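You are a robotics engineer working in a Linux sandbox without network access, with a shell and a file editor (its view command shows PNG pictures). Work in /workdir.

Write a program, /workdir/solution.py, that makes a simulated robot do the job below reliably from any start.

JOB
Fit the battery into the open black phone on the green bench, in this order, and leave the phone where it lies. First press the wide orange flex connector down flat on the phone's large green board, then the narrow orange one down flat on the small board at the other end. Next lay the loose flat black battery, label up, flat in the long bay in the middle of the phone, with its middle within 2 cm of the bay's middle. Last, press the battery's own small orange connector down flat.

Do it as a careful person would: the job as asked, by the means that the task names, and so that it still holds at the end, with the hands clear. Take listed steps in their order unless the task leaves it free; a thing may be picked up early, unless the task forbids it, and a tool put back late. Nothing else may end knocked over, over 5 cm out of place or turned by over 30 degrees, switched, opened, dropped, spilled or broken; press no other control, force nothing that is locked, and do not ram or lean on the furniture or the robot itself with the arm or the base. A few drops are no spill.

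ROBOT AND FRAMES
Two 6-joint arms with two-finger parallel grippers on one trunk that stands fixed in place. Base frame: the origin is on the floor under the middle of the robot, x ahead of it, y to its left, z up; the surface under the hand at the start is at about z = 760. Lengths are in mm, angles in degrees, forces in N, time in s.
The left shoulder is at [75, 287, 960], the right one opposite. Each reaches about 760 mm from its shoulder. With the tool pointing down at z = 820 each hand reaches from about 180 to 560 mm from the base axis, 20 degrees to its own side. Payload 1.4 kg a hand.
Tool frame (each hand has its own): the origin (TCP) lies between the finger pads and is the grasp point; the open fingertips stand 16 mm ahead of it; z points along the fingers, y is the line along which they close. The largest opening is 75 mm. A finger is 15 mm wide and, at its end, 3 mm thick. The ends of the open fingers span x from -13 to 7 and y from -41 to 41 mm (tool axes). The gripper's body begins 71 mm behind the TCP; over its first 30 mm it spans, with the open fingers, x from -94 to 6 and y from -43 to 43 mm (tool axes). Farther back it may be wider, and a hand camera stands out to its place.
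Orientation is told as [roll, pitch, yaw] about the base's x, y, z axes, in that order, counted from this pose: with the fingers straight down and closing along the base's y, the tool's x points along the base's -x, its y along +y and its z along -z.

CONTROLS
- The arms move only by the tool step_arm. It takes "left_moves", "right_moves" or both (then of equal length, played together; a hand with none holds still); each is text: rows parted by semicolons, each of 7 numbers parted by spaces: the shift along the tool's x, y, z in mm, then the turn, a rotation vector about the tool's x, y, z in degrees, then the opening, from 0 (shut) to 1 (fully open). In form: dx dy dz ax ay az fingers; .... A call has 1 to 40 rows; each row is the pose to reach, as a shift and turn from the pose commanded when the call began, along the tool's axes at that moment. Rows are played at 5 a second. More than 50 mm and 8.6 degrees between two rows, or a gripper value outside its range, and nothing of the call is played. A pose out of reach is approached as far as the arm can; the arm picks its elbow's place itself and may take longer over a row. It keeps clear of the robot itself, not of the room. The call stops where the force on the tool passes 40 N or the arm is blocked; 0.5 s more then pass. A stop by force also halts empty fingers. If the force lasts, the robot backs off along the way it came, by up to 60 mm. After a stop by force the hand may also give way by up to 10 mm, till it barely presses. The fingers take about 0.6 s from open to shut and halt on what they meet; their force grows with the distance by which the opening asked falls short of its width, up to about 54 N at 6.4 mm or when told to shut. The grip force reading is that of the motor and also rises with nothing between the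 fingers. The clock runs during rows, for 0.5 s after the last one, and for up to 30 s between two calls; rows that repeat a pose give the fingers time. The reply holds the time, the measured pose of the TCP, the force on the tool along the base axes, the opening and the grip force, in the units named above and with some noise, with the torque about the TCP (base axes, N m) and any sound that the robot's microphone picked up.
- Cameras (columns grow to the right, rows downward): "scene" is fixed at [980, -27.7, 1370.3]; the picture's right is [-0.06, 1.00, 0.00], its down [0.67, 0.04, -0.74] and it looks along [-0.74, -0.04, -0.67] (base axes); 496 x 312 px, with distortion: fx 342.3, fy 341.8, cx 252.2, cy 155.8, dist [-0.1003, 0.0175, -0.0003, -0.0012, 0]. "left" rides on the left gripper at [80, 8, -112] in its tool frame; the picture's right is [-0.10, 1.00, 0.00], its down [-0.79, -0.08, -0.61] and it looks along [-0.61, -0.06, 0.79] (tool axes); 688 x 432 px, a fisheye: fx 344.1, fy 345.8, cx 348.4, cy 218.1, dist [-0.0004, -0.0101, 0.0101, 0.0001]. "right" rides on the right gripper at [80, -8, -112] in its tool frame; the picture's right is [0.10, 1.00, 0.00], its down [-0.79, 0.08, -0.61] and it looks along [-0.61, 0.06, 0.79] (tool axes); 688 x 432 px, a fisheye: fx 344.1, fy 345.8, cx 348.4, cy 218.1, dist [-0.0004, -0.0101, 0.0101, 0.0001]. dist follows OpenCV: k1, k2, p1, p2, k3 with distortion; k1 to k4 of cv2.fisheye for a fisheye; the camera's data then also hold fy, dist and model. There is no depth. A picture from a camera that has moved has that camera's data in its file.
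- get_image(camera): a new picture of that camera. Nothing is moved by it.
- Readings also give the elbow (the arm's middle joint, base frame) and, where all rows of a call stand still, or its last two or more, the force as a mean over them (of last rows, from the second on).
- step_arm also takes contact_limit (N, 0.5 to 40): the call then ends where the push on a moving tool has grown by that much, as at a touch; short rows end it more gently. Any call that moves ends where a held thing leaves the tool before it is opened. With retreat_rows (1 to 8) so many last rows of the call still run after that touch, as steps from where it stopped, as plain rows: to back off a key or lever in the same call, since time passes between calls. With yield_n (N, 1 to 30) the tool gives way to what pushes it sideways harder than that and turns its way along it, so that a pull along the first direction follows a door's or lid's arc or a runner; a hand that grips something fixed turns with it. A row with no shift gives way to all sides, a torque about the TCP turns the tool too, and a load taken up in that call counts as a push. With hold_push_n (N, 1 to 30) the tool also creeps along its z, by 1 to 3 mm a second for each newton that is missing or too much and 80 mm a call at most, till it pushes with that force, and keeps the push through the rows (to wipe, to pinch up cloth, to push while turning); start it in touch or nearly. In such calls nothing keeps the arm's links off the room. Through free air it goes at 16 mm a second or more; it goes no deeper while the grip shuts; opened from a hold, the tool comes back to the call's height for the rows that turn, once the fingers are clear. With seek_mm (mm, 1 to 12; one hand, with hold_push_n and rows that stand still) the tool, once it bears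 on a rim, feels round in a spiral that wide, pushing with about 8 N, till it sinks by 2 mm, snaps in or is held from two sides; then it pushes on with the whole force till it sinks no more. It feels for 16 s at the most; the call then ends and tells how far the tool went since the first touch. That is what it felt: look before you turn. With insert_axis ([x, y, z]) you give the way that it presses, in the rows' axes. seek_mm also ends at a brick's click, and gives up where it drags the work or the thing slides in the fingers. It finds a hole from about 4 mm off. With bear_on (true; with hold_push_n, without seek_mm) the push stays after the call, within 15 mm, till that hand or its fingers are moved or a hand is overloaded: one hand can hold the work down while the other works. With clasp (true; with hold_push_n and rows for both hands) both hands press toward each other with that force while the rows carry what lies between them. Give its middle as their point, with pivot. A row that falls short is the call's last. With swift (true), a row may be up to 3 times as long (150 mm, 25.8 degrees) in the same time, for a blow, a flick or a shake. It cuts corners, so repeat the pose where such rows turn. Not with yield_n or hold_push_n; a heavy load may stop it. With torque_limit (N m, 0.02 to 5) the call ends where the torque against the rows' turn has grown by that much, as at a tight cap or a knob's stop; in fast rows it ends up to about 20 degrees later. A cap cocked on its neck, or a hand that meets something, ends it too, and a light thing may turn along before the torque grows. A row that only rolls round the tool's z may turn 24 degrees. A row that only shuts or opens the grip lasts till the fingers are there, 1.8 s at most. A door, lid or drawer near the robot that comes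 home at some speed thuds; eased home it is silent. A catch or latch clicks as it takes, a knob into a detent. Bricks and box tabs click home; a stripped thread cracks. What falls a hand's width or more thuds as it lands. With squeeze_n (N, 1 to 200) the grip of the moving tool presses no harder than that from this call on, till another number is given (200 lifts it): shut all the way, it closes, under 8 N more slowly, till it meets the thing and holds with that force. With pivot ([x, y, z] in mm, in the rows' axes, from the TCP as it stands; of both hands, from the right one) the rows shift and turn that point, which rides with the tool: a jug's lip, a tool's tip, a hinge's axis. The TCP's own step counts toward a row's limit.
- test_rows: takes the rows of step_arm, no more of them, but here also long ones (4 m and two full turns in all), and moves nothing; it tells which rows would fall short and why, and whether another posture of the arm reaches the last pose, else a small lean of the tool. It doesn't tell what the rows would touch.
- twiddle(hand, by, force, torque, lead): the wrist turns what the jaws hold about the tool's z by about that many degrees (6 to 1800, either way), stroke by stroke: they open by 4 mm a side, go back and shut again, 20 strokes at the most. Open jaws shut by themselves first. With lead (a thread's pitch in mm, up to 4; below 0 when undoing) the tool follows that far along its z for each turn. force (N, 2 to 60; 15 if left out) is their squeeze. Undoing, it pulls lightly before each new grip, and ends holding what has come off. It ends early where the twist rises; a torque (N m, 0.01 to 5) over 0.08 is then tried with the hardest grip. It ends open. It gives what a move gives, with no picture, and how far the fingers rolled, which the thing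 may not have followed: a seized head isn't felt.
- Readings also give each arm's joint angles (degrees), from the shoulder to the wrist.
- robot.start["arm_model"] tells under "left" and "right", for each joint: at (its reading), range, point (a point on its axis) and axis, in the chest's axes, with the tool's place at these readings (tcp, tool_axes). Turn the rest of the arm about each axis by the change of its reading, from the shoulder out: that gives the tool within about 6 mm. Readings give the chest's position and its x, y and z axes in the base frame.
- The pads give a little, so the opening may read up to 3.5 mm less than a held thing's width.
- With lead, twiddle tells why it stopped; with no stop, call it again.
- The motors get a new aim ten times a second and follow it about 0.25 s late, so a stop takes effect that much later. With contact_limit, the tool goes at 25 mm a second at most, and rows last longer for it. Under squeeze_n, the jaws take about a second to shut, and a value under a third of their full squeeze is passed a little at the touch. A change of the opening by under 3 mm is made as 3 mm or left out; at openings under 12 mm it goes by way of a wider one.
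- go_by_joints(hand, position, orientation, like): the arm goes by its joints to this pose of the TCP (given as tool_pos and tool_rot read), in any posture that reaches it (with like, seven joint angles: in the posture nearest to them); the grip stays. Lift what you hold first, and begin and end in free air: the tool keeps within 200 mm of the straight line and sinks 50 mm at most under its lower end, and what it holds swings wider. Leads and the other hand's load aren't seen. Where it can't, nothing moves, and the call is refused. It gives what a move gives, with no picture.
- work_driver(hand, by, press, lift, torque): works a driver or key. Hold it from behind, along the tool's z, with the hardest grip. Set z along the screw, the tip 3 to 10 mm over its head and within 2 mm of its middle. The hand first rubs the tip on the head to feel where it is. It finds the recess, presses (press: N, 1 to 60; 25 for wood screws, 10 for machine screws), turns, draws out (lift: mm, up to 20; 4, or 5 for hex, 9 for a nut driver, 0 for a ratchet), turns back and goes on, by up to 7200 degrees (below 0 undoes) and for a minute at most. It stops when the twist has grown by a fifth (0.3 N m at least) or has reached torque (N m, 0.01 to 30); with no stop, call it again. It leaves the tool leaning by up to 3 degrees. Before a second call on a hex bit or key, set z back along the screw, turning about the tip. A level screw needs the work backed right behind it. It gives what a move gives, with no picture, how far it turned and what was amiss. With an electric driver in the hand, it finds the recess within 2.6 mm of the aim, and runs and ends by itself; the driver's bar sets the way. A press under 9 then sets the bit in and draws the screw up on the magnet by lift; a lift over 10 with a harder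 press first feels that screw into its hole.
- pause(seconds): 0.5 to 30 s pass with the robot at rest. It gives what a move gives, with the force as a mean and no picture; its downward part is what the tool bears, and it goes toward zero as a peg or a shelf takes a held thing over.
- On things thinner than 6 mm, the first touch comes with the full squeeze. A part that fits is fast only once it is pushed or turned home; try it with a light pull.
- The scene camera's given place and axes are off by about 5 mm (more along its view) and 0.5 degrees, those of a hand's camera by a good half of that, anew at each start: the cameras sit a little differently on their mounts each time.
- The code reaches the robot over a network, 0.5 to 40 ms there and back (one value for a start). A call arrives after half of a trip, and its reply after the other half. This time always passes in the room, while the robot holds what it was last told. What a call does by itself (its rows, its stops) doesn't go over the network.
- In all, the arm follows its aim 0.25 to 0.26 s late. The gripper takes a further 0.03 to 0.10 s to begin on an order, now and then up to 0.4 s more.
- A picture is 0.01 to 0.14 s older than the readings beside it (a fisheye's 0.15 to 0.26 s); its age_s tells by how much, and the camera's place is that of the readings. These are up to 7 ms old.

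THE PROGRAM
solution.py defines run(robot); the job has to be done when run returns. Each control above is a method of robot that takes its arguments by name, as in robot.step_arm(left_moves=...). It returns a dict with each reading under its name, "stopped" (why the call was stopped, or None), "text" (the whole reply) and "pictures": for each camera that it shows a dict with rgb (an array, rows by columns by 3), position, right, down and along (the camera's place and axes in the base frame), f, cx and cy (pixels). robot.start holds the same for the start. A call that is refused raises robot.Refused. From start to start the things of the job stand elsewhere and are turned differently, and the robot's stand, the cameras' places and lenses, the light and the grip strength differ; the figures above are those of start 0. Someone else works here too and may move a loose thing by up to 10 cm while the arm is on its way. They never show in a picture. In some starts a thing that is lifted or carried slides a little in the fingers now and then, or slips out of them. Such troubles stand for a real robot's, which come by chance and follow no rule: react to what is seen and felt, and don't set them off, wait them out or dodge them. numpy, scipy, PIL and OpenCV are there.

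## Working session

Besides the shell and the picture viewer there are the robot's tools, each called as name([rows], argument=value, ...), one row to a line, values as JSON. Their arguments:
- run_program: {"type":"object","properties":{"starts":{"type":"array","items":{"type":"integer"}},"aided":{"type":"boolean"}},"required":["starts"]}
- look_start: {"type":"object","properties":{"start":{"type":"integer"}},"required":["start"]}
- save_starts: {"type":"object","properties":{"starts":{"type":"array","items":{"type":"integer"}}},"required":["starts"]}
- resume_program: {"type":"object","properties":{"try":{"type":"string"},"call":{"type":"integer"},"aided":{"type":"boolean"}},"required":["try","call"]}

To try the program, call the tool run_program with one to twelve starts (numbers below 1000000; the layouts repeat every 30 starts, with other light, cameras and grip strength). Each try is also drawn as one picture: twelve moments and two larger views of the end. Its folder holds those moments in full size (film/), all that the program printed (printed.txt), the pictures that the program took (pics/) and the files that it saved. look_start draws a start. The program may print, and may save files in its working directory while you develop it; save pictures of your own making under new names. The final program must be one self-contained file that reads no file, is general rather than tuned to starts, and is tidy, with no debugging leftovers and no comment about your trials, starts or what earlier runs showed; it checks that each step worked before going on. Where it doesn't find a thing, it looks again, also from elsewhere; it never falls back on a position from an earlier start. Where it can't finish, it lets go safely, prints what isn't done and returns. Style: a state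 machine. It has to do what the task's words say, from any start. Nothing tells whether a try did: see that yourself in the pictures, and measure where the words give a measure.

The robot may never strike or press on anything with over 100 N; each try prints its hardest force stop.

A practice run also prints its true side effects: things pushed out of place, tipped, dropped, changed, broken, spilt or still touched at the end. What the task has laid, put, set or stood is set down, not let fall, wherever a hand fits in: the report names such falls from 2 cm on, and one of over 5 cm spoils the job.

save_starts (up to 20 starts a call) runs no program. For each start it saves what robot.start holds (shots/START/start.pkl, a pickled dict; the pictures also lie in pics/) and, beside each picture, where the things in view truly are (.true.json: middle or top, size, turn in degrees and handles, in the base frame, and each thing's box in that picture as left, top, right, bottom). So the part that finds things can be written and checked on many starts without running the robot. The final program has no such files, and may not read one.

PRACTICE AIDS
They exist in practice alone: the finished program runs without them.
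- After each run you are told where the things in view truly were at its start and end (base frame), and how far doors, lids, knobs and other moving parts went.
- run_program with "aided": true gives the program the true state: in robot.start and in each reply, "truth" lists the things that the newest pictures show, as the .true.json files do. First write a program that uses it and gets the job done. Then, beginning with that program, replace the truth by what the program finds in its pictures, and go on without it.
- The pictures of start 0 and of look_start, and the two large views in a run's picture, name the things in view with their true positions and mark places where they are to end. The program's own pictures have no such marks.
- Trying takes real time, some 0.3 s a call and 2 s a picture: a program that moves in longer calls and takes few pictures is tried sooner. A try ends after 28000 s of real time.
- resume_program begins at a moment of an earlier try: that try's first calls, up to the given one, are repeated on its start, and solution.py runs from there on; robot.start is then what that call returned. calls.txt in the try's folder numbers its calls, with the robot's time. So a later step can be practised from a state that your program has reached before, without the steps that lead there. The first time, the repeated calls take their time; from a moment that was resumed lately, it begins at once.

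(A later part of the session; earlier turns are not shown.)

```bash
cd /workdir; ls; wc -l src/*.py dev/*; cat dev/build.sh; cat src/00_head.py src/10_geom.py
```

```text
dev
pics
runs
shots
solution.py
src
start0
       9 src/00_head.py
      98 src/10_geom.py
     163 src/20_model.py
      97 src/30_vision.py
     169 src/40_arm.py
      64 src/50_eye.py
     318 src/60_job.py
    5009 dev/a.png
   10114 dev/b.png
      26 dev/base.py
      10 dev/build.sh
      20 dev/cam.py
       5 dev/fixg.py
      20 dev/fr.py
      14 dev/fr2.py
       9 dev/fr3.py
       9 dev/fr4.py
      21 dev/gauge.py
      12 dev/k1.py
      10 dev/k2.py
      50 dev/kin.py
      49 dev/lib.py
      14 dev/list.py
      21 dev/list2.py
      45 dev/log.py
      10 dev/mk.py
      25 dev/ortho.py
      11 dev/plot.py
      15 dev/r1.py
      11 dev/s1.py
   11371 dev/scenes0.png
   12012 dev/scenes1.png
    5719 dev/scenes2.png
   92267 dev/sfm.pkl
      86 dev/sfm.py
   92274 dev/sfm2.pkl
      15 dev/t1.py
       8 dev/t2.py
      33 dev/t3.py
       9 dev/tl.py
       3 dev/tr.sh
      13 dev/v1.py
      14 dev/v2.py
       5 dev/v3.py
       6 dev/v4.py
       5 dev/v5.py
      11 dev/v6.py
      15 dev/v7.py
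      13 dev/v8.py
       8 dev/v9.py
      23 dev/x1.py
      15 dev/x2.py
      50 dev/x3.py
  230423 total
#!/bin/bash
cd /workdir; : > solution.py
for f in src/[0-9]*.py "$@"; do cat $f >> solution.py; printf '\n\n' >> solution.py; done
python3 - <<'P'
import re
s=open('/workdir/solution.py').read()
s=re.sub(r'\n{4,}','\n\n\n',s).rstrip()+'\n'
open('/workdir/solution.py','w').write(s)
compile(s,'s','exec')
P
"""Fits the battery into the open phone."""
from collections import Counter
from itertools import product

import cv2
import numpy as np
from numpy.linalg import inv, norm
from scipy.spatial.transform import Rotation

# ---------------------------------------------------------------- geometry
# A pose is a 4 x 4 matrix in mm. The frame of the phone, and that of the battery, has its origin under the
# middle of the thing, x along it (toward the large board, or toward the battery's connector) and z up.

FINGERS_DOWN = np.diag([-1.0, 1.0, -1.0])


def pose(position=(0, 0, 0), rotation=np.eye(3)):
    matrix = np.eye(4)
    matrix[:3, :3], matrix[:3, 3] = rotation, position
    return matrix


def euler(roll=0.0, pitch=0.0, yaw=0.0):
    return Rotation.from_euler("xyz", [roll, pitch, yaw], degrees=True).as_matrix()


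def twist(vector):
    """The pose for a shift (mm) followed by a rotation vector (radians)."""
    return pose(vector[:3], Rotation.from_rotvec(vector[3:]).as_matrix())


def untwist(matrix):
    return np.r_[matrix[:3, 3], Rotation.from_matrix(matrix[:3, :3]).as_rotvec()]


def apply(matrix, points):
    return np.asarray(points, float) @ matrix[:3, :3].T + matrix[:3, 3]


def heading(matrix):
    return np.degrees(np.arctan2(matrix[1, 0], matrix[0, 0]))


def slope(matrix):
    return np.degrees(np.arccos(np.clip(matrix[2, 2], -1, 1)))


def box(x0, x1, y0, y1):
    return [(x0, y0), (x1, y0), (x1, y1), (x0, y1)]


def disc(x, y, radius, start=0, stop=360, count=12):
    angles = np.radians(np.linspace(start, stop, count, endpoint=stop - start < 360))
    return list(zip(x + radius * np.cos(angles), y + radius * np.sin(angles)))


def rounded(half_x, half_y, radius):
    corners = [(1, 1, 0), (-1, 1, 90), (-1, -1, 180), (1, -1, 270)]
    return [point for sx, sy, angle in corners
            for point in disc(sx * (half_x - radius), sy * (half_y - radius), radius, angle, angle + 90, 5)]


class Picture:
    """One picture with its lens; `camera` is the camera's pose in the base frame as the robot reads it."""

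    def __init__(self, data):
        self.rgb = cv2.GaussianBlur(np.float32(data["rgb"]), (0, 0), 0.6)
        self.focal = np.array([data["f"], data.get("fy", data["f"])])
        self.centre = np.array([data["cx"], data["cy"]])
        self.dist = np.r_[data.get("dist", ()), np.zeros(5)][:5]
        self.fisheye = data.get("model") == "fisheye"
        axes = np.transpose([data["right"], data["down"], data["along"]])
        self.camera = pose(data["position"], Rotation.from_matrix(axes).as_matrix())
        self.free = np.zeros(self.rgb.shape[:2], np.uint8)
        self.free[2:-2, 2:-2] = 255

    def project(self, points):
        """Pixels of points given in the camera's frame."""
        x, y, z = np.moveaxis(points, -1, 0)
        k = self.dist
        if self.fisheye:
            radius = np.hypot(x, y) + 1e-9
            angle = np.minimum(np.arctan2(radius, z), 1.5)
            square = angle * angle
            scale = angle * (1 + square * (k[0] + square * (k[1] + square * (k[2] + square * k[3])))) / radius
            x, y = x * scale, y * scale
        else:
            x, y = x / np.maximum(z, 1.0), y / np.maximum(z, 1.0)
            square = np.minimum(x * x + y * y, 1.5)
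            scale = 1 + square * (k[0] + square * (k[1] + square * k[4]))
            x, y = (x * scale + 2 * k[2] * x * y + k[3] * (square + 2 * x * x),
                    y * scale + 2 * k[3] * x * y + k[2] * (square + 2 * y * y))
        return np.stack([x, y], -1) * self.focal + self.centre

    def sample(self, pixels, image=None):
        """Colours at a two-dimensional array of pixels."""
        image = self.rgb if image is None else image
        return cv2.remap(image, np.float32(pixels), None, cv2.INTER_LINEAR)

    def shadow(self, points, margin):
        """A mask of the pixels behind the convex body with these corners (camera frame)."""
        points = np.asarray(points, float)
        share = np.linspace(0, 1, 6)[:, None, None, None]
        dense = (points[:, None] * share + points[None] * (1 - share)).reshape(-1, 3)
        mask = np.zeros_like(self.free)
        cv2.fillConvexPoly(mask, cv2.convexHull(np.int32(np.round(self.project(dense)))), 255)
        return cv2.dilate(mask, np.ones((2 * margin + 1, 2 * margin + 1), np.uint8))
```

```bash
cd /workdir; cat src/20_model.py src/30_vision.py
```

```text
# ---------------------------------------------------------------- what the things look like
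# A drawing lists its parts from the bottom up: colour, height of the outline, corners. A pair of heights
# stands for a block (foot, top). A part without a height is painted, but its outline is not relied on.

BLACK, METAL, BOARD, WHITE = (42, 42, 42), (160, 160, 155), (40, 70, 55), (190, 190, 185)
ORANGE, COPPER, AMBER, LILAC = (180, 95, 22), (195, 125, 80), (180, 130, 55), (140, 100, 160)
BRASS, PRINT, BENCH = (150, 135, 90), (105, 105, 102), (135, 160, 110)

PHONE_DRAWING = [
    (AMBER, None, box(-86, 92, -50, 50)),
    (BLACK, (2.3, 9.5), rounded(82.0, 37.8, 11.0)),
    (BOARD, None, box(-79, -63, -20, 32)),
    (BOARD, None, box(33, 78, -34, 34)),
    (METAL, 7.0, box(-61.7, 33, -35, 35)),
    (BLACK, 5.0, [(-54.1, 30.1), (24.2, 30.1), (24.2, 17.4), (-10.0, 17.4), (-11.5, 20.2), (-20.2, 20.2),
                  (-21.5, 18.2), (-54.1, 18.2)]),
    (BLACK, 5.0, [(-56.0, -20.3), (-30.8, -20.3), (-25.0, -13.3), (-20.9, -13.3), (-20.9, -21.0),
                  (-10.8, -21.0), (-10.8, -13.2), (24.4, -13.2), (24.4, -30.2), (-56.0, -30.2)]),
    (LILAC, 5.1, box(-18.7, -12.8, -19.3, 18.1)),
    (ORANGE, 5.1, box(-61, -45.9, -16.0, -4.0)),
    (ORANGE, 5.1, [(-18.5, 14.8), (33, 14.8), (33, -17.2), (7.3, -17.2), (-1.3, -7.0), (-18.5, -7.0)]),
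    (METAL, 5.2, box(4.7, 16.2, -6.8, 4.6)),
    (PRINT, None, box(7, 14, -4.5, 2.3)),
    (ORANGE, None, box(-66, -58, -16.1, -3.9)),
    (ORANGE, None, box(28, 39, -17.3, 14.9)),
    (WHITE, (6.3, 8.0), box(-77.7, -71.6, -2.8, 3.8)),
    (WHITE, 7.0, disc(-72.0, -27.5, 6.1)),
    (BLACK, 7.0, disc(-72.0, -27.5, 4.9)),
    (BRASS, 6.4, disc(-76.3, 29.1, 1.9, count=6)),
    (BRASS, 6.4, disc(-66.1, 29.1, 1.9, count=6)),
    (BRASS, 6.4, disc(-76.3, -17.3, 1.9, count=6)),
    (METAL, (7.5, 9.4), [(45.0, 13.7), (62.2, 13.1), (60.8, -25.9), (43.6, -25.3)]),
    (COPPER, None, [(47.0, 13.0), (61.2, 12.5), (60.1, -18.7), (45.9, -18.2)]),
    (METAL, (7.5, 9.1), [(45.4, 30.7), (53.2, 30.4), (52.7, 16.4), (44.9, 16.7)]),
    (METAL, (7.5, 9.4), [(64.9, 18.3), (77.2, 17.9), (76.9, 8.6), (64.6, 9.0)]),
    (METAL, (7.5, 9.4), [(62.6, 6.2), (70.4, 5.9), (70.1, -3.3), (62.3, -3.0)]),
    (METAL, (7.5, 9.5), [(63.7, -12.0), (76.4, -12.4), (75.9, -27.4), (63.2, -27.0)]),
    (COPPER, (7.5, 9.4), [(53.7, 20.3), (63.3, 20.0), (63.1, 14.2), (53.5, 14.5)]),
    (COPPER, (7.5, 9.4), [(63.0, -4.7), (77.0, -5.2), (76.8, -11.2), (62.8, -10.7)]),
]

BATTERY_DRAWING = [
    (BENCH, None, box(-50, 50, -39, 39)),
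    (BLACK, (0.0, 5.0), box(-42.5, 42.5, -31.5, 31.5)),
    (WHITE, 5.0, box(-37.4, -13.0, 13.9, 27.0)),
    (PRINT, None, box(-35, -15.4, 15.2, 25.7)),
    (PRINT, 5.0, box(10.0, 36.5, -2.8, 5.5)),
    (PRINT, 5.0, box(-16.0, 8.5, -0.6, 5.5)),
    (PRINT, 5.0, box(3.0, 36.5, -24.3, -18.7)),
    (AMBER, 5.0, box(38.5, 45, -27.9, 27.9)),
    (BENCH, None, box(42.5, 50, -39, 39)),
]


class Model:
    """A drawing, as a top view for the coarse search and as points on its outlines for the fine fit."""
    STEP = 0.25

    def __init__(self, drawing, height, wells=()):
        self.height, self.wells = height, wells
        self.low, high = np.min(drawing[0][2], 0), np.max(drawing[0][2], 0)
        self.radius = np.max(np.abs([self.low, high]), 0)
        owner = np.zeros(np.int32((high - self.low) / self.STEP)[::-1] + 1, np.uint8)
        for index, (_, _, corners) in enumerate(drawing):
            cv2.fillPoly(owner, [np.int32(np.round((corners - self.low) / self.STEP))], index)
        colours = np.float32([part[0] for part in drawing])
        self.top_view = colours[owner]

        def owner_at(point):
            column, row = np.int32(np.round((point - self.low) / self.STEP))
            return owner[min(max(row, 0), len(owner) - 1), min(max(column, 0), owner.shape[1] - 1)]

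        rows = []
        for index, (_, heights, corners) in enumerate(drawing):
            if heights is None:
                continue
            corners = np.array(corners, float)
            side = np.sign(cv2.contourArea(np.float32(corners), True))
            for first, second in zip(corners, np.roll(corners, -1, 0)):
                length = norm(second - first)
                outward = side * np.array([second[1] - first[1], first[0] - second[0]]) / length
                count = max(1, int(length / 2.2))
                for share in (np.arange(count) + 0.5) / count:
                    point = first + share * (second - first)
                    beyond = owner_at(point + 0.6 * outward)
                    contrast = colours[beyond] - colours[index]
                    if owner_at(point - 0.5 * outward) == index and beyond < index and norm(contrast) > 50:
                        rows.append(np.r_[point, outward, np.broadcast_to(heights, 2), contrast / norm(contrast),
                                          index, *first, *second])
        self.points, self.outward, self.heights, self.contrast, self.part = np.split(np.array(rows), [2, 4, 6, 9], 1)

    def outline(self, seen):
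        """The points of the outlines, and their directions, for a thing at the pose `seen` in the camera."""
        eye = inv(seen)[:3, 3]
        facing = np.sum((eye[:2] - self.points) * self.outward, 1) > 0
        points = np.c_[self.points, np.where(facing, self.heights[:, 0], self.heights[:, 1])]
        outward = np.c_[self.outward, np.zeros(len(points))]
        shown = np.ones(len(points), bool)
        for low, high, brim in self.wells:
            crossing = points + (eye - points) * (brim - points[:, 2:]) / (eye[2] - points[:, 2:])
            sunk = np.all((self.points > low) & (self.points < high), 1) & (points[:, 2] < brim)
            shown &= ~sunk | np.all((crossing[:, :2] > low) & (crossing[:, :2] < high), 1)
        self.shown = shown
        return points[shown], np.cross([0, 0, 1], outward[shown]), outward[shown], self.contrast[shown]


class Fingers:
    """The outline of the two fingertips as the hand's camera sees it, in the tool frame."""
    EDGE = np.array([(-30.3, 0.65, -9.0), (-6.5, -0.4, 16.0), (6.5, -0.4, 16.0), (6.5, 1.9, 16.0),
                     (7.7, 6.2, -12.0), (8.2, 11.6, -26.0)])

    def __init__(self, opening):
        rows = []
        for side in (-1, 1):
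            corners = (self.EDGE + [0, opening / 2 + 0.85, 0]) * [1, side, 1]
            for first, second, outward, count in zip(corners, corners[1:], [(0, -side, 0), (0, -side, 0), (0, 0, 1),
                                                                            (0, side, 0), (0, side, 0)], (14, 8, 3, 12, 8)):
                for share in (np.arange(count) + 0.5) / count:
                    rows.append(np.r_[first + share * (second - first), (second - first) / norm(second - first), outward])
        self.rows = np.array(rows)

    def outline(self, seen):
        return (*np.split(self.rows, 3, 1), np.tile(np.array(BENCH) / norm(BENCH), (len(self.rows), 1)))


PHONE = Model(PHONE_DRAWING, 6.0, wells=[((-79.3, -35.5), (79.3, 35.5), 9.5), ((-58.5, -33.5), (30.5, 33.5), 7.0)])
BATTERY = Model(BATTERY_DRAWING, 5.0)
BATTERY_FACE = Model([(BLACK, None, BATTERY_DRAWING[1][2])] + BATTERY_DRAWING[2:], 5.0)

BATTERY_BODY = [(x, y, z) for x in (-43, 44) for y in (-32, 32) for z in (0, 5)]
BATTERY_FOOT = [(x, y, 0) for x, y in BATTERY_DRAWING[1][2]]
IN_BAY = pose([-14.5, 0, 5])


class Flap:
    """A hinged connector on its owner: its hinge's frame, where its pale head lies along it, its half width."""

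    def __init__(self, name, owner, hinge, head, half_width):
        self.name, self.owner, self.hinge, self.head, self.half_width = name, owner, hinge, head, half_width

    def point(self, along, angle, across=0.0):
        """Points on its upper face, in its owner's frame, when it stands up by this angle."""
        along, across = np.broadcast_arrays(along, across)
        face = self.hinge @ pose(rotation=euler(pitch=-angle))
        return apply(face, np.stack([along, across, np.full(along.shape, 1.2)], -1))

    def angle(self, picture, seen):
        """The angle by which it stands up, or None where its head does not show."""
        across = np.linspace(-1, 1, 9)[None] * (self.half_width - 1.5)
        along = np.add.outer(self.head, [-1.0, 1.0]).reshape(4, 1)
        angles, scores = np.arange(-14.0, 32.0), []
        for angle in angles:
            pixels = picture.project(apply(seen, self.point(along, angle, across)))
            foil, head_start, head_end, beyond = np.sqrt(picture.sample(pixels).mean(1))
            hidden = picture.sample(pixels, picture.free).min() < 250
            paler = (head_start[2] - head_start[0] - foil[2] + foil[0]) * (foil[0] > 1.15 * foil[2])
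            scores.append(0.0 if hidden else paler + 0.3 * min(norm(head_end - beyond), 2 * max(paler, 0.0)))
        return angles[np.argmax(scores)] if max(scores) > 0.7 else None


WIDE = Flap("wide flex connector", PHONE, pose([30.7, -1.2, 7.0]), (6.7, 11.2), 13.8)
NARROW = Flap("narrow flex connector", PHONE, pose([-59.7, -10.0, 7.0], euler(yaw=180)), (5.4, 10.1), 5.9)
TAB = Flap("battery connector", BATTERY, pose([43.0, -22.6, 2.3]), (9.4, 13.3), 4.0)
# ---------------------------------------------------------------- finding and fitting


class Fit:
    """A pose in the camera's frame, with the share and the number of outline points that bear it out."""

    def __init__(self, seen, share=0.0, count=0, spread=np.full(6, np.inf)):
        self.seen, self.share, self.count, self.spread = seen, share, count, spread


def edge_peaks(picture, pixels, normals, contrast, reach):
    """Along each normal: how strongly the colour changes in the expected way, and where exactly."""
    offsets = np.arange(-reach - 1.0, reach + 1.01, 0.5)
    line = pixels[:, None] + offsets[None, :, None] * normals[:, None]
    along = normals[:, None, ::-1] * [1, -1]
    profile = sum(picture.sample(line + shift * along) for shift in (-1.5, -0.5, 0.5, 1.5)) / 4
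    change = profile[:, 2:] - profile[:, :-2]
    strength = np.einsum("ntc,nc->nt", change, contrast)
    likeness = strength / (norm(change, axis=2) + 1e-3)
    before, here, after = strength[:, :-2], strength[:, 1:-1], strength[:, 2:]
    is_peak = (here >= before) & (here > after) & (here > 2.5) & (likeness[:, 1:-1] > 0.45)
    is_peak &= picture.sample(line, picture.free)[:, 2:-2] > 250
    places = offsets[2:-2] + 0.25 * (before - after) / np.minimum(before - 2 * here + after, -1e-6) * is_peak
    return np.where(is_peak, here * likeness[:, 1:-1], 0.0), places


def fit_edges(picture, model, guess, reach=8.0, leeway=(20, 20, 20, 0.15, 0.15, 0.15)):
    """Moves the model from the guessed pose until its outlines lie on the picture's edges."""
    seen, prior = guess, np.diag(1 / np.square(leeway))
    for window in (reach, max(reach / 2, 3.0), 3.0, 2.5):
        points, along, outward, contrast = model.outline(seen)
        pixels = picture.project(apply(seen, points))
        tangents = picture.project(apply(seen, points + 0.1 * along)) - pixels
        normals = tangents[:, ::-1] * [1, -1] / (norm(tangents, axis=1)[:, None] + 1e-9)
        normals *= np.sign(np.sum(normals * (picture.project(apply(seen, points + 0.1 * outward)) - pixels), 1))[:, None]
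        shown = picture.sample(pixels[:, None], picture.free)[:, 0] > 250
        if shown.sum() < 12:
            return Fit(guess)
        points, pixels, normals = points[shown], pixels[shown], normals[shown]
        strength, places = edge_peaks(picture, pixels, normals, contrast[shown], window)
        steps = np.diag([1e-2] * 3 + [1e-4] * 3)
        slopes = np.stack([np.sum(normals * (picture.project(apply(seen @ twist(step), points)) - pixels), 1)
                           / step.sum() for step in steps], 1)
        drift, move, rows = untwist(inv(guess) @ seen), np.zeros(6), np.arange(len(points))
        for width in np.geomspace(window * 0.7, max(window / 6, 0.5), 6):
            misses = places - (slopes @ move)[:, None]
            best = np.argmax(strength * np.exp(-0.5 * (misses / (width + 0.5)) ** 2), 1)
            miss, found = misses[rows, best], strength[rows, best]
            weights = found / (found + 8) / (1 + (miss / width) ** 2) ** 2 / (0.3 + width / 2) ** 2
            normal_matrix = slopes.T @ (slopes * weights[:, None]) + prior
            move = move + np.linalg.solve(normal_matrix, slopes.T @ (weights * miss) - prior @ (drift + move))
        seen = seen @ twist(move)
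    agree = (found > 4) & (np.abs(miss) < 0.9)
    return Fit(seen, agree.mean(), int(agree.sum()), np.sqrt(np.diag(inv(normal_matrix))))


def search(picture, model, level, span, step, count=3, headings=range(0, 360, 6)):
    """The likeliest poses of a thing that lies on a level plane within `span` of the origin of `level`,
    which is the plane's frame as seen from the camera. Gives (likeness, pose in the camera) pairs."""
    size = int((span + norm(model.radius)) / step)
    axis = np.arange(-size, size + 1) * step
    fine = np.arange(-size * 2, size * 2 + 1) * step / 2
    x, y = np.meshgrid(fine, fine)
    pixels = picture.project(apply(level, np.stack([x, y, np.full_like(x, model.height)], -1)))
    view = cv2.pyrDown(picture.sample(pixels))
    free = np.float32(picture.sample(pixels, picture.free)[::2, ::2] > 250)
    view = np.sqrt(view) * free[..., None]
    energy = np.sum(view * view, 2)
    top = np.sqrt(cv2.GaussianBlur(model.top_view, (0, 0), 0.7 * step / model.STEP))
    half = int(norm(model.radius) / step)
    x, y = np.meshgrid(axis[size - half:size + half + 1], axis[size - half:size + half + 1])

    def slide(image, kernel):
        return cv2.matchTemplate(image, kernel, cv2.TM_CCORR)

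    best, best_heading = -1.0, 0
    for angle in headings:
        local = np.float32((np.stack([x, y], -1) @ euler(yaw=angle)[:2, :2] - model.low) / model.STEP)
        inside = cv2.remap(np.ones(top.shape[:2], np.float32), local, None, cv2.INTER_NEAREST)
        pattern = cv2.remap(top, local, None, cv2.INTER_LINEAR, borderMode=cv2.BORDER_REPLICATE) * inside[..., None]
        area = np.maximum(slide(free, inside), 1.0)
        view_sum = np.stack([slide(view[..., c], inside) for c in range(3)], -1)
        pattern_sum = np.stack([slide(free, pattern[..., c]) for c in range(3)], -1)
        cross = slide(view, pattern) - np.sum(view_sum * pattern_sum, 2) / area
        view_spread = slide(energy, inside) - np.sum(view_sum ** 2, 2) / area
        pattern_spread = slide(free, np.sum(pattern ** 2, 2)) - np.sum(pattern_sum ** 2, 2) / area
        likeness = cross / np.sqrt((np.maximum(view_spread, 0) + area) * (np.maximum(pattern_spread, 0) + area))
        likeness *= np.minimum(area / inside.sum() / 0.7, 1.0)
        best_heading = np.where(likeness > best, angle, best_heading)
        best = np.maximum(best, likeness)
    found = []
    for _ in range(count):
        row, column = np.unravel_index(np.argmax(best), best.shape)
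        place = pose([axis[column + half], axis[row + half], 0], euler(yaw=best_heading[row, column]))
        found.append((float(best[row, column]), level @ place))
        cv2.circle(best, (int(column), int(row)), int(20 / step), -1.0, -1)
    return found
```

```bash
cd /workdir; cat src/40_arm.py src/50_eye.py
```

```text
# ---------------------------------------------------------------- the arm

JOINTS = [0, 1, 3, 4, 5, 6]
TIP = np.array([6.5, 0.0, 16.0])                                 # the corner of the fingers that leads when they lean
STIFFNESS = np.radians([80.0, 80.0, 80.0, 10.0, 10.0, 10.0]) * 1000  # N mm for each degree that a joint trails
FRICTION = np.array([0.36, 0.9, 0.52, 0.38, 0.33, 0.3])          # degrees that a joint trails in free air
SCATTER = np.array([0.1, 0.17, 0.18, 0.18, 0.1, 0.1])            # degrees by which a joint misses a small step


class Trouble(Exception):
    """A step could not be done as planned."""


def hand_at(x, y, z, lean, roll=0.0, yaw=0.0):
    """The tool's pose, in a thing's frame, with the fingers' leading corner at x, y, z, leaning toward +x."""
    return pose([x, y, z], euler(roll, -lean, yaw) @ FINGERS_DOWN) @ pose(-TIP)


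def gap(tool, goal):
    """From one tool pose to another, along the base's axes: the fingertip's shift (mm) and the turn (degrees)."""
    turn = Rotation.from_matrix(goal[:3, :3] @ tool[:3, :3].T).as_rotvec(degrees=True)
    return np.r_[apply(goal, TIP) - apply(tool, TIP), turn]


def within(error, tolerance):
    """Whether a gap is near enough, for a tolerance of level mm, upright mm and degrees."""
    return norm(error / np.repeat(tolerance, [2, 1, 3])) < 1.5


class Arm:
    """One arm: its kinematics, the pose it reads and the pose it was last told to take."""

    def __init__(self, robot, side):
        self.robot, self.side = robot, side
        model = robot.start["arm_model"][side]
        self.rest = np.array(model["at"])[JOINTS]
        self.limits = np.array(model["range"])[JOINTS]
        self.limits[2, 0] = 26.0  # the elbow stays bent
        self.axes = np.array(model["axis"])[JOINTS]
        self.pivots = np.array(model["point"])[JOINTS]
        self.chest = pose(robot.start["chest position"], np.transpose(robot.start["chest axes"]))
        self.rest_tool = pose(model["tcp"], Rotation.from_matrix(np.transpose(model["tool_axes"])).as_matrix())
        self.friction = np.array([FRICTION, FRICTION])
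        self.read(robot.start)
        self.grip = min(self.opening / 75, 1.0)
        self.command, self.in_step = self.tool, False

    def read(self, reply):
        self.reply = reply
        self.tool = pose(reply[self.side + "_tool_pos"], euler(*reply[self.side + "_tool_rot"]) @ FINGERS_DOWN)
        self.joints = np.array(reply[self.side + "_joint angles"])[JOINTS]
        self.opening = reply[self.side + "_grip_width"]
        self.force = np.array(reply[self.side + "_ft_force"])

    def forward(self, joints):
        """The tool's pose at these joint angles, and the fingertip's gap for one degree of each joint."""
        link, axes, pivots = self.chest, [], []
        for axis, pivot, angle in zip(self.axes, self.pivots, np.radians(joints - self.rest)):
            axes.append(link[:3, :3] @ axis)
            pivots.append(apply(link, pivot))
            turn = Rotation.from_rotvec(axis * angle).as_matrix()
            link = link @ pose(pivot - turn @ pivot, turn)
        tool = link @ self.rest_tool
        return tool, np.c_[np.radians(np.cross(axes, apply(tool, TIP) - pivots)), axes].T

    def inverse(self, goal, near=None):
        """The joint angles for this pose, or None where it is out of reach."""
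        joints = np.clip(self.joints if near is None else near, *self.limits.T)
        scale = np.array([1, 1, 1, 4, 4, 4])
        for _ in range(40):
            tool, jacobian = self.forward(joints)
            error, jacobian = gap(tool, goal) * scale, jacobian * scale[:, None]
            if norm(error) < 0.01:
                return joints
            step = np.linalg.solve(jacobian.T @ jacobian + 0.003 * np.eye(6), jacobian.T @ error)
            joints = np.clip(joints + step / max(1.0, np.abs(step).max() / 12), *self.limits.T)
        return None

    def play(self, poses, grip=None, **options):
        """Plays the poses as rows."""
        self.grip = self.grip if grip is None else grip
        for first in range(0, len(poses), 40):
            rows = []
            for goal in poses[first:first + 40]:
                step = untwist(inv(self.command) @ goal)
                rows.append(" ".join(f"{value:.3f}" for value in (*step[:3], *np.degrees(step[3:]), self.grip)))
            self.read(self.robot.step_arm(**{self.side + "_moves": "; ".join(rows)}, **options))
            self.command = goal
            if self.reply["stopped"]:
                self.command, self.in_step = self.tool, False
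                raise Trouble(f"the arm was stopped: {self.reply['stopped']}")

    def play_joints(self, rows, **options):
        self.play([self.forward(joints)[0] for joints in rows], **options)

    def synchronise(self):
        """In free air: makes the commanded pose a known one."""
        angles = Rotation.from_matrix(self.tool[:3, :3] @ FINGERS_DOWN).as_euler("xyz", degrees=True)
        goal = self.tool
        self.read(self.robot.go_by_joints(hand=self.side, position=goal[:3, 3].tolist(), orientation=angles.tolist(),
                                          like=self.reply[self.side + "_joint angles"]))
        self.command, self.in_step = goal, True

    def bearing(self, x, y):
        """The heading from the shoulder to a place."""
        shoulder = apply(self.chest, self.pivots[0])
        return np.degrees(np.arctan2(y - shoulder[1], x - shoulder[0]))

    def reaches(self, goal, margin=12.0):
        outward = goal[:3, 3] - apply(self.chest, self.pivots[1])
        return self.inverse(pose(outward * margin / norm(outward)) @ goal) is not None

    def travel(self, *goals, pace=25.0, grip=None):
        """Moves the fingertip along straight lines through these poses, no joint faster than 20 degrees a second."""
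        rows, start = [self.joints], self.tool @ pose(TIP)
        for goal in goals:
            if self.inverse(goal) is None:
                raise Trouble("a pose is out of reach")
            step = untwist(inv(start) @ goal @ pose(TIP))
            count = int(max(norm(step[:3]) / pace, np.degrees(norm(step[3:])) / min(pace / 4, 5))) + 1
            for index in range(count):
                joints = self.inverse(start @ twist(step * (index + 1) / count) @ pose(-TIP), rows[-1])
                if joints is not None:
                    change = joints - rows[-1]
                    length = norm(self.forward(joints)[1][:3] @ change)
                    rows += list(np.linspace(rows[-1], joints, int(max(np.abs(change).max() / 4, length / 35)) + 2))[1:]
            start = goal @ pose(TIP)
        changes = np.diff(rows, axis=0)
        leads = np.clip(changes / 0.15, -1, 1) * np.where(changes > 0, self.friction[1], self.friction[0])
        led = list(rows[1:] + leads)
        self.play_joints(led + [led[-1], rows[-1]], grip=grip)

    def set_grip(self, grip, rows=4, **options):
        self.play([self.command] * rows, grip, **options)

    def settle(self, goal, tolerance, tries=6):
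        """Small steps against the joints' friction until the gap to the goal is within the tolerance
        (level mm, upright mm, degrees). Each step moves only the joints that are worth their scatter."""
        weights = 1 / np.repeat(tolerance, [2, 1, 3])
        for _ in range(tries):
            error = gap(self.tool, goal) * weights
            jacobian = self.forward(self.joints)[1] * weights[:, None]
            options = []
            for chosen in np.array(list(product([False, True], repeat=6))[1:]):
                columns, change = jacobian[:, chosen], np.zeros(6)
                change[chosen] = np.linalg.solve(columns.T @ columns + 0.02 * np.eye(chosen.sum()), columns.T @ error)
                options.append((norm(error - jacobian @ change) ** 2 + norm(columns * SCATTER[chosen]) ** 2, change))
            cost, change = min(options, key=lambda option: option[0])
            if norm(error) < 0.8 or cost > 0.9 * norm(error) ** 2:
                return
            self.step(change)

    def step(self, change):
        """Turns the joints by a little, leading each by its friction, and learns that friction."""
        before, sign = self.joints, np.sign(change)
        which = np.int32(sign > 0), np.arange(6)
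        count = int(norm(self.forward(before)[1][:3] @ change) / 4 + np.abs(change).max() / 3) + 2
        lead = sign * self.friction[which]
        ramp = [before + lead + change * (index + 1) / count for index in range(count)]
        self.play_joints(ramp + [ramp[-1], before + change])
        short = np.clip(sign * (before + change - self.joints), -0.3, 0.3)
        self.friction[which] = np.clip(self.friction[which] + 0.25 * short, 0.3 * FRICTION, 2.5 * FRICTION)

    def pushing(self, goal, force):
        """The joint angles to command so that the fingertip, resting at the goal, pushes with this force."""
        jacobian = self.forward(self.joints)[1]
        joints = self.joints + np.linalg.solve(jacobian.T @ jacobian + 0.003 * np.eye(6),
                                               jacobian.T @ gap(self.tool, goal))
        return joints + np.degrees(jacobian[:3].T @ force) / STIFFNESS
# ---------------------------------------------------------------- the hand's camera

FINGER_PARTS = [[(6.5, 2.0, 16), (6.5, -0.4, 16), (-6.5, -0.4, 16), (8, 6.5, -12), (8, -0.4, -12), (-33, 0, -12)],
                [(8, 6.5, -12), (8, -0.4, -12), (-33, 0, -12), (8, 12, -26), (8, 0, -26), (-46, 0, -26)],
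                [(8, 12, -26), (8, 0, -26), (-46, 0, -26), (9, 27, -56), (9, 27, -70), (9, 0, -70), (-80, 0, -62)]]
GRIPPER_BODY = [(x, y, z) for x, z in ((6, -66), (30, -105)) for y in (-62, 62)]


class Eye:
    """The camera on a hand. Poses of things are kept in the base frame as the arm's readings make it appear,
    so each new look takes up the error of the readings near the present posture."""

    def __init__(self, arm):
        self.arm = arm
        self.mount = inv(arm.tool) @ Picture(arm.robot.start["pictures"][arm.side]).camera

    def camera(self):
        return self.arm.tool @ self.mount

    def snap(self):
        return Picture(self.arm.robot.get_image(camera=self.arm.side)["pictures"][self.arm.side])

    def look(self):
        """A picture in which the gripper is masked out."""
        picture, tool = self.snap(), inv(self.mount)
        parts = [(np.array(part) + [0, self.arm.opening / 2, 0]) * [1, side, 1]
                 for part in FINGER_PARTS for side in (-1, 1)]
        for part in parts + [GRIPPER_BODY]:
            picture.free &= ~picture.shadow(apply(tool, part), 2)
        return picture

    def calibrate(self):
        """Finds where the camera truly sits from the outline of the open fingers."""
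        picture, tool = self.snap(), inv(self.mount)
        fits = [fit_edges(picture, Fingers(self.arm.opening), pose([0, 0, depth]) @ tool, 14,
                          (4, 4, 4, 0.006, 0.006, 0.006)) for depth in (0, -5, 5)]
        best = max(fits, key=lambda fit: fit.count)
        if best.share > 0.7:
            self.mount = inv(best.seen)
        return best.share > 0.7

    def follow(self, picture, model, expected, sure=False):
        """The pose of a thing near its expected one, or None. With `sure`, its tilt is already well known."""
        guess = inv(self.camera()) @ expected
        leeway = (10, 10, 5, 0.015, 0.015, 0.05) if sure else (20, 20, 20, 0.06, 0.06, 0.1)
        best = fit_edges(picture, model, guess, 6 if sure else 10, leeway)
        if best.share < 0.78:
            shifts = [pose(shift) for shift in product((-7, 0, 7), (-4, 0, 4), (-4, 4))]
            fits = [best] + [fit_edges(picture, model, guess @ shift, 10, leeway) for shift in shifts]
            best = max(fits, key=lambda fit: fit.count)
        self.fit = best
        return self.camera() @ best.seen if best.share > 0.55 and best.count > 30 else None

    def find(self, picture, model, level, span):
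        """The pose of a thing that lies within `span` of the origin of the plane `level`, or None."""
        step = 2.0 if span < 150 else 2.5
        fits = [fit_edges(picture, model, guess, 12)
                for _, guess in search(picture, model, inv(self.camera()) @ level, span, step, 4)]
        fits = [fit for fit in fits if fit.share > 0.6 and fit.count > 50
                and slope(inv(level) @ self.camera() @ fit.seen) < 20]
        if not fits:
            return None
        self.fit = max(fits, key=lambda fit: fit.count * fit.share)
        return self.camera() @ self.fit.seen
```

```bash
cd /workdir; cat src/60_job.py
```

```text
# ---------------------------------------------------------------- the job

BENCH_HEIGHT = 760.0
SAFE_HEIGHT = 985.0
FLAT = 6.5  # degrees: a connector that stands up less is down
STEPS = ["press the wide flex connector", "press the narrow flex connector", "lay the battery in the bay",
         "press the battery connector"]


class Job:
    """The state machine: each state is a method that returns the next one."""
    VISITS = 7

    def __init__(self, robot):
        self.robot = robot
        self.arm = Arm(robot, "right")
        self.eye = Eye(self.arm)
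        self.where = {PHONE: None, BATTERY: None}
        self.bench = None  # the phone's pose at first sight: the hot air station stands on its -y side
        self.held = None   # the battery's pose in the tool frame while it is held
        self.picture = None
        self.board_seated = False
        self.done = 0

    def run(self):
        state, visits = self.make_room, Counter()
        while state:
            visits[state] += 1
            if visits[state] > self.VISITS and state != self.recover:
                print(f"Giving up at {state.__name__}.")
                break
            try:
                state = state()
            except (Trouble, self.robot.Refused) as trouble:
                print(f"Trouble at {state.__name__}: {trouble}.")
                state = None if state == self.recover else self.recover
        try:
            self.withdraw()
        except (Trouble, self.robot.Refused) as trouble:
            print(f"Trouble while withdrawing: {trouble}.")
        print("Not done: " + "; ".join(STEPS[self.done:]) + "." if STEPS[self.done:] else "The battery is fitted.")

    # ------------------------------------------------------------ states

    def make_room(self):
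        Arm(self.robot, "left").travel(pose([250, 300, 1000], FINGERS_DOWN))
        self.rise(SAFE_HEIGHT - self.arm.tool[2, 3], grip=1.0)
        self.arm.synchronise()
        return self.find_phone

    def find_phone(self):
        self.rise(SAFE_HEIGHT - self.arm.tool[2, 3], grip=1.0)
        scene = Picture(self.robot.get_image(camera="scene")["pictures"]["scene"])
        level = inv(scene.camera) @ pose([450, -50, BENCH_HEIGHT])
        spots = [(scene.camera @ guess)[:2, 3] for _, guess in search(scene, PHONE, level, 300, 3.0, 1)]
        for x, y in spots + [(420, -80), (420, -280), (400, 100), (260, -150)]:
            level = pose([x, y, BENCH_HEIGHT], euler(yaw=self.arm.bearing(x, y)))
            self.arm.travel(self.reachable(level, -90, 0, SAFE_HEIGHT - BENCH_HEIGHT - 16, 5))
            self.where[PHONE] = self.eye.find(self.eye.look(), PHONE, level, 170)
            if self.where[PHONE] is not None:
                return self.calibrate if self.bench is None else self.next_step()
        raise Trouble("the phone does not show")

    def calibrate(self):
        phone = pose([*self.where[PHONE][:2, 3], BENCH_HEIGHT], euler(yaw=heading(self.where[PHONE])))
        for x, y in ((-100, -140), (-130, -110), (-60, -60)):
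            self.arm.travel(self.reachable(phone, x, y, 75, 5))
            if self.eye.calibrate():
                self.where[PHONE] = phone
                self.visit(PHONE, self.reachable(phone, -30, 0, 80, 10))
                self.bench = self.where[PHONE]
                return self.next_step()
        raise Trouble("the fingers do not show")

    def next_step(self):
        if self.bench is None or self.where[PHONE] is None:
            return self.find_phone
        return [self.press_wide, self.press_narrow, self.find_battery, self.check_battery, None][self.done]

    def press_wide(self):
        """The large board lies loose on its seat and would lift the connector again, so it is pressed home too."""
        if not self.board_seated:
            self.board_seated = self.press_on(PHONE, (54, 0, 9.4), 20, 26)
        self.press_flex(WIDE, 20)
        self.board_seated = self.done > 0
        return self.next_step()

    def press_narrow(self):
        self.press_flex(NARROW, 15)
        return self.next_step()

    def find_battery(self):
        self.rise(self.bench[2, 3] + 70 - apply(self.arm.tool, TIP)[2], grip=1.0)
        views = [(90, 10, 95, 25), (-30, 0, 110, 10), (150, 25, 120, 25), (-40, -70, 130, 5), (30, 70, 150, 10)]
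        for x, y, z, lean in views:
            self.arm.travel(self.reachable(self.bench, x, y, z, lean))
            self.picture = self.eye.look()
            for model in (BATTERY, BATTERY_FACE):
                self.where[BATTERY] = self.eye.find(self.picture, model, self.bench @ pose([x + 60, y, 0]), 150)
                if self.where[BATTERY] is not None:
                    return self.check_battery if self.on_phone() else self.grasp_battery
        raise Trouble("the battery does not show")

    def grasp_battery(self):
        if (inv(self.bench) @ self.where[BATTERY])[1, 3] < -27 and (inv(self.bench) @ self.where[BATTERY])[0, 3] > 40:
            return self.drag_battery
        lean = self.lean_for(self.where[BATTERY], -4, 0, 20)
        self.visit(BATTERY, self.where[BATTERY] @ hand_at(-4, 0, 45, lean), grip=1.0)
        self.arm.travel(self.where[BATTERY] @ hand_at(-4, 0, 18, lean))
        self.approach(BATTERY, hand_at(-4, 0, 12, lean), (1.5, 3, 1))
        self.approach(BATTERY, hand_at(-4, 0, 1, lean), (1.2, 0.8, 1), 2)
        self.arm.set_grip(0.0, 8, squeeze_n=30)
        self.see(BATTERY)
        if not self.gripping():
            raise Trouble("the fingers missed the battery")
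        self.held = inv(self.arm.tool) @ self.where[BATTERY]
        self.rise(25, pace=10)
        return self.lay_battery

    def drag_battery(self):
        """Draws the battery away from the hot air station, where the open hand has no room."""
        place = inv(self.bench) @ self.where[BATTERY]
        self.slide((0, 20), self.bench[:3, :3] @ [0, -10 - place[1, 3], 0], roll=15)
        return self.grasp_battery

    def lay_battery(self):
        def goal(height):
            return self.where[PHONE] @ pose([0, 0, height]) @ IN_BAY @ inv(self.held)

        self.see_held()
        self.arm.travel(goal(20), pace=15)
        self.see_both()
        for height, tolerance in ((9, (0.7, 1.5, 0.8)), (3, (0.7, 1.2, 0.8))):
            for _ in range(5 if height > 5 else 2):
                self.arm.settle(goal(height), tolerance, 4 if height > 5 else 2)
                self.see_both(True)
                if within(gap(self.arm.tool, goal(height)), tolerance):
                    break
        self.arm.set_grip(0.93)
        self.held = None
        self.rise(35, pace=10)
        return self.check_battery

    def check_battery(self):
        self.done = 2
        self.arm.travel(self.reachable(self.where[PHONE], 10, 0, 60, 10), grip=1.0)
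        self.see(BATTERY)
        self.see_phone_around_battery()
        corners = apply(inv(self.where[PHONE]) @ self.where[BATTERY], BATTERY_FOOT) - apply(IN_BAY, BATTERY_FOOT)
        if np.abs(corners[:, :2]).max() < 3.0 and corners[:, 2].max() < 3.0:
            self.done = 3
            return self.press_tab
        return self.nudge_battery if np.abs(corners[:, :2]).max() < 14 else self.grasp_battery

    def nudge_battery(self):
        """Slides the battery, where it has caught on the bay's edge, by the end that is farther out."""
        ends = np.array([(-28, 0, 5), (0, 0, 5), (28, 0, 5)])
        shifts = apply(self.where[PHONE] @ IN_BAY, ends) - apply(self.where[BATTERY], ends)
        shifts -= np.outer(shifts @ self.where[PHONE][:3, 2], self.where[PHONE][:3, 2])
        worst = np.argmax(norm(shifts, axis=1) + [0, 1, 0])
        self.slide(ends[worst, :2], shifts[worst])
        return self.check_battery

    def press_tab(self):
        x, y, z = TAB.point(10, 0)
        lean = self.lean_for(self.where[BATTERY], x, y, 20)
        self.visit(BATTERY, self.where[BATTERY] @ hand_at(x, y, z + 30, lean), grip=0.0)
        if not self.is_flat(TAB):
            self.approach(BATTERY, hand_at(x - 5, y, z + 16, lean), (0.7, 2, 1.5))
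            for back, up in ((4, 10), (2, 5)):
                self.approach(BATTERY, hand_at(x - back, y, z + up, lean), (0.8, 1.5, 1.5), 1)
            self.push(self.where[BATTERY] @ hand_at(x, y, z - 1, lean), 6)
            self.visit(BATTERY, self.where[BATTERY] @ hand_at(x, y, z + 30, lean))
        if self.is_flat(TAB):
            self.done = 4
        return self.next_step()

    def recover(self):
        if self.held is not None and not self.gripping():
            self.held = None
        self.rise(8 if self.held is not None else 40, pace=10)
        if not self.arm.in_step:
            self.arm.synchronise()
        if self.held is not None:
            return self.lay_battery
        self.done = min(self.done, 2)
        return self.next_step()

    def withdraw(self):
        self.rise(80)

    # ------------------------------------------------------------ moving

    def rise(self, height, grip=None, pace=25.0):
        """Goes straight up, or up and toward the shoulder where the arm is too short for that."""
        inward = euler(yaw=self.arm.bearing(*self.arm.tool[:2, 3])) @ [-1, 0, 0]
        for back in range(0, 200, 10):
            goal = pose(back * inward + [0, 0, max(height, 0)]) @ self.arm.tool
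            if self.arm.reaches(goal, 2):
                break
        self.arm.travel(goal, grip=grip, pace=pace)

    def lean_for(self, frame, x, y, least, heights=(0, 45), roll=0.0):
        """The least lean with which the hand reaches this point of a thing at these heights."""
        for lean in range(least, 56, 2):
            if all(self.arm.reaches(frame @ hand_at(x, y, z, lean, roll)) for z in heights):
                return lean
        raise Trouble("the place is out of reach")

    def reachable(self, frame, x, y, z, least):
        return frame @ hand_at(x, y, z, self.lean_for(frame, x, y, least, [z]))

    def visit(self, thing, goal, grip=None):
        self.arm.travel(goal, grip=grip)
        self.see(thing)

    def approach(self, thing, place, tolerance, looks=4):
        """Steps and looks in turn until the hand is at this place on the thing."""
        for look in range(looks):
            self.arm.settle(self.where[thing] @ place, tolerance, 4)
            self.see(thing, look > 0)
            if within(gap(self.arm.tool, self.where[thing] @ place), tolerance):
                return

    def hover_over(self, thing, point, lean, roll=0.0):
        """Brings the shut fingers close above a point of a thing, and gives the pose in which they touch it."""
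        x, y, z = point
        lean = self.lean_for(self.where[thing], x, y, lean, roll=roll)
        self.visit(thing, self.where[thing] @ hand_at(x, y, z + 30, lean, roll), grip=0.0)
        self.arm.travel(self.where[thing] @ hand_at(x, y, z + 14, lean, roll))
        self.approach(thing, hand_at(x, y, z + 10, lean, roll), (0.9, 2.5, 1.5))
        return self.where[thing] @ hand_at(x, y, z - 1, lean, roll)

    def press_on(self, thing, point, lean, force):
        goal = self.hover_over(thing, point, lean)
        snapped = self.push(goal, force)
        self.visit(thing, pose([0, 0, 30]) @ goal)
        return snapped

    def press_flex(self, flex, lean):
        self.press_on(PHONE, flex.point(7.5, 0), lean, 11)
        self.done += self.is_flat(flex)

    def push(self, goal, force):
        """Presses straight down at the goal, step by step up to this force or until something snaps home."""
        self.arm.settle(goal, (1, 1.5, 1.5), 2)
        for now in np.linspace(2, force, int(force / 3.5) + 1):
            self.arm.play_joints([self.arm.pushing(goal, [0, 0, -now])] * 3)
            snapped = "snap" in str(self.arm.reply.get("heard"))
            if snapped:
                break
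        self.arm.play_joints([self.arm.pushing(goal, [0, 0, -now * share]) for share in (0.75, 0.5, 0.25, 0.1, 0)])
        return snapped

    def slide(self, spot, shift, roll=0.0):
        """Bears lightly on a spot of the battery with the shut fingers and draws it along."""
        goal = self.hover_over(BATTERY, (*spot, 5), 15, roll)
        self.arm.settle(goal, (1, 1.5, 1.5), 2)
        self.arm.play_joints([self.arm.pushing(goal, [0, 0, -force]) for force in (2, 4, 4)])
        start, lead = apply(self.arm.tool, TIP), np.zeros(3)
        for length in list(np.arange(6, norm(shift), 6)) + [norm(shift)] * 3:
            wanted = shift * length / norm(shift)
            self.arm.play_joints([self.arm.pushing(pose(wanted + lead) @ goal, [0, 0, -4])] * 2)
            short = (wanted - apply(self.arm.tool, TIP) + start) * [1, 1, 0]
            lead += np.clip(0.6 * short, -2, 2)
            if length == norm(shift) and short @ shift < 0.5 * length:
                break
        moved = pose((apply(self.arm.tool, TIP) - start) * [1, 1, 0])
        self.arm.play_joints([self.arm.pushing(moved @ goal, [0, 0, -force]) for force in (4, 2, 0)])
        self.where[BATTERY] = moved @ self.where[BATTERY]
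        self.rise(30)
        self.see(BATTERY)

    # ------------------------------------------------------------ looking

    def gripping(self):
        return self.arm.grip == 0 and 56 < self.arm.opening < 68

    def on_phone(self):
        x, y = (inv(self.where[PHONE]) @ self.where[BATTERY])[:2, 3]
        return abs(x) < 110 and abs(y) < 60

    def see(self, thing, sure=False):
        """Takes a picture and brings the pose of the thing up to date."""
        self.picture = self.eye.look()
        self.update(thing, sure)

    def update(self, thing, sure):
        model = BATTERY_FACE if thing is BATTERY and self.on_phone() else thing
        found = self.eye.follow(self.picture, model, self.where[thing], sure)
        if found is None:
            found = self.eye.find(self.picture, model, self.where[thing], 50)
        if found is None:
            raise Trouble(f"the {'phone' if thing is PHONE else 'battery'} is not where it was")
        self.where[thing] = found

    def see_held(self):
        if not self.gripping():
            raise Trouble("the battery has slipped out")
        self.where[BATTERY] = self.arm.tool @ self.held
        self.see(BATTERY, True)
        self.held = inv(self.arm.tool) @ self.where[BATTERY]

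    def see_phone_around_battery(self, sure=False):
        self.picture.free &= ~self.picture.shadow(apply(inv(self.eye.camera()) @ self.where[BATTERY], BATTERY_BODY), 2)
        self.update(PHONE, sure)

    def see_both(self, sure=False):
        self.see_held()
        self.see_phone_around_battery(sure)

    def is_flat(self, flap):
        angle = flap.angle(self.picture, inv(self.eye.camera()) @ self.where[flap.owner])
        return angle is not None and angle < FLAT


def run(robot):
    Job(robot).run()
```

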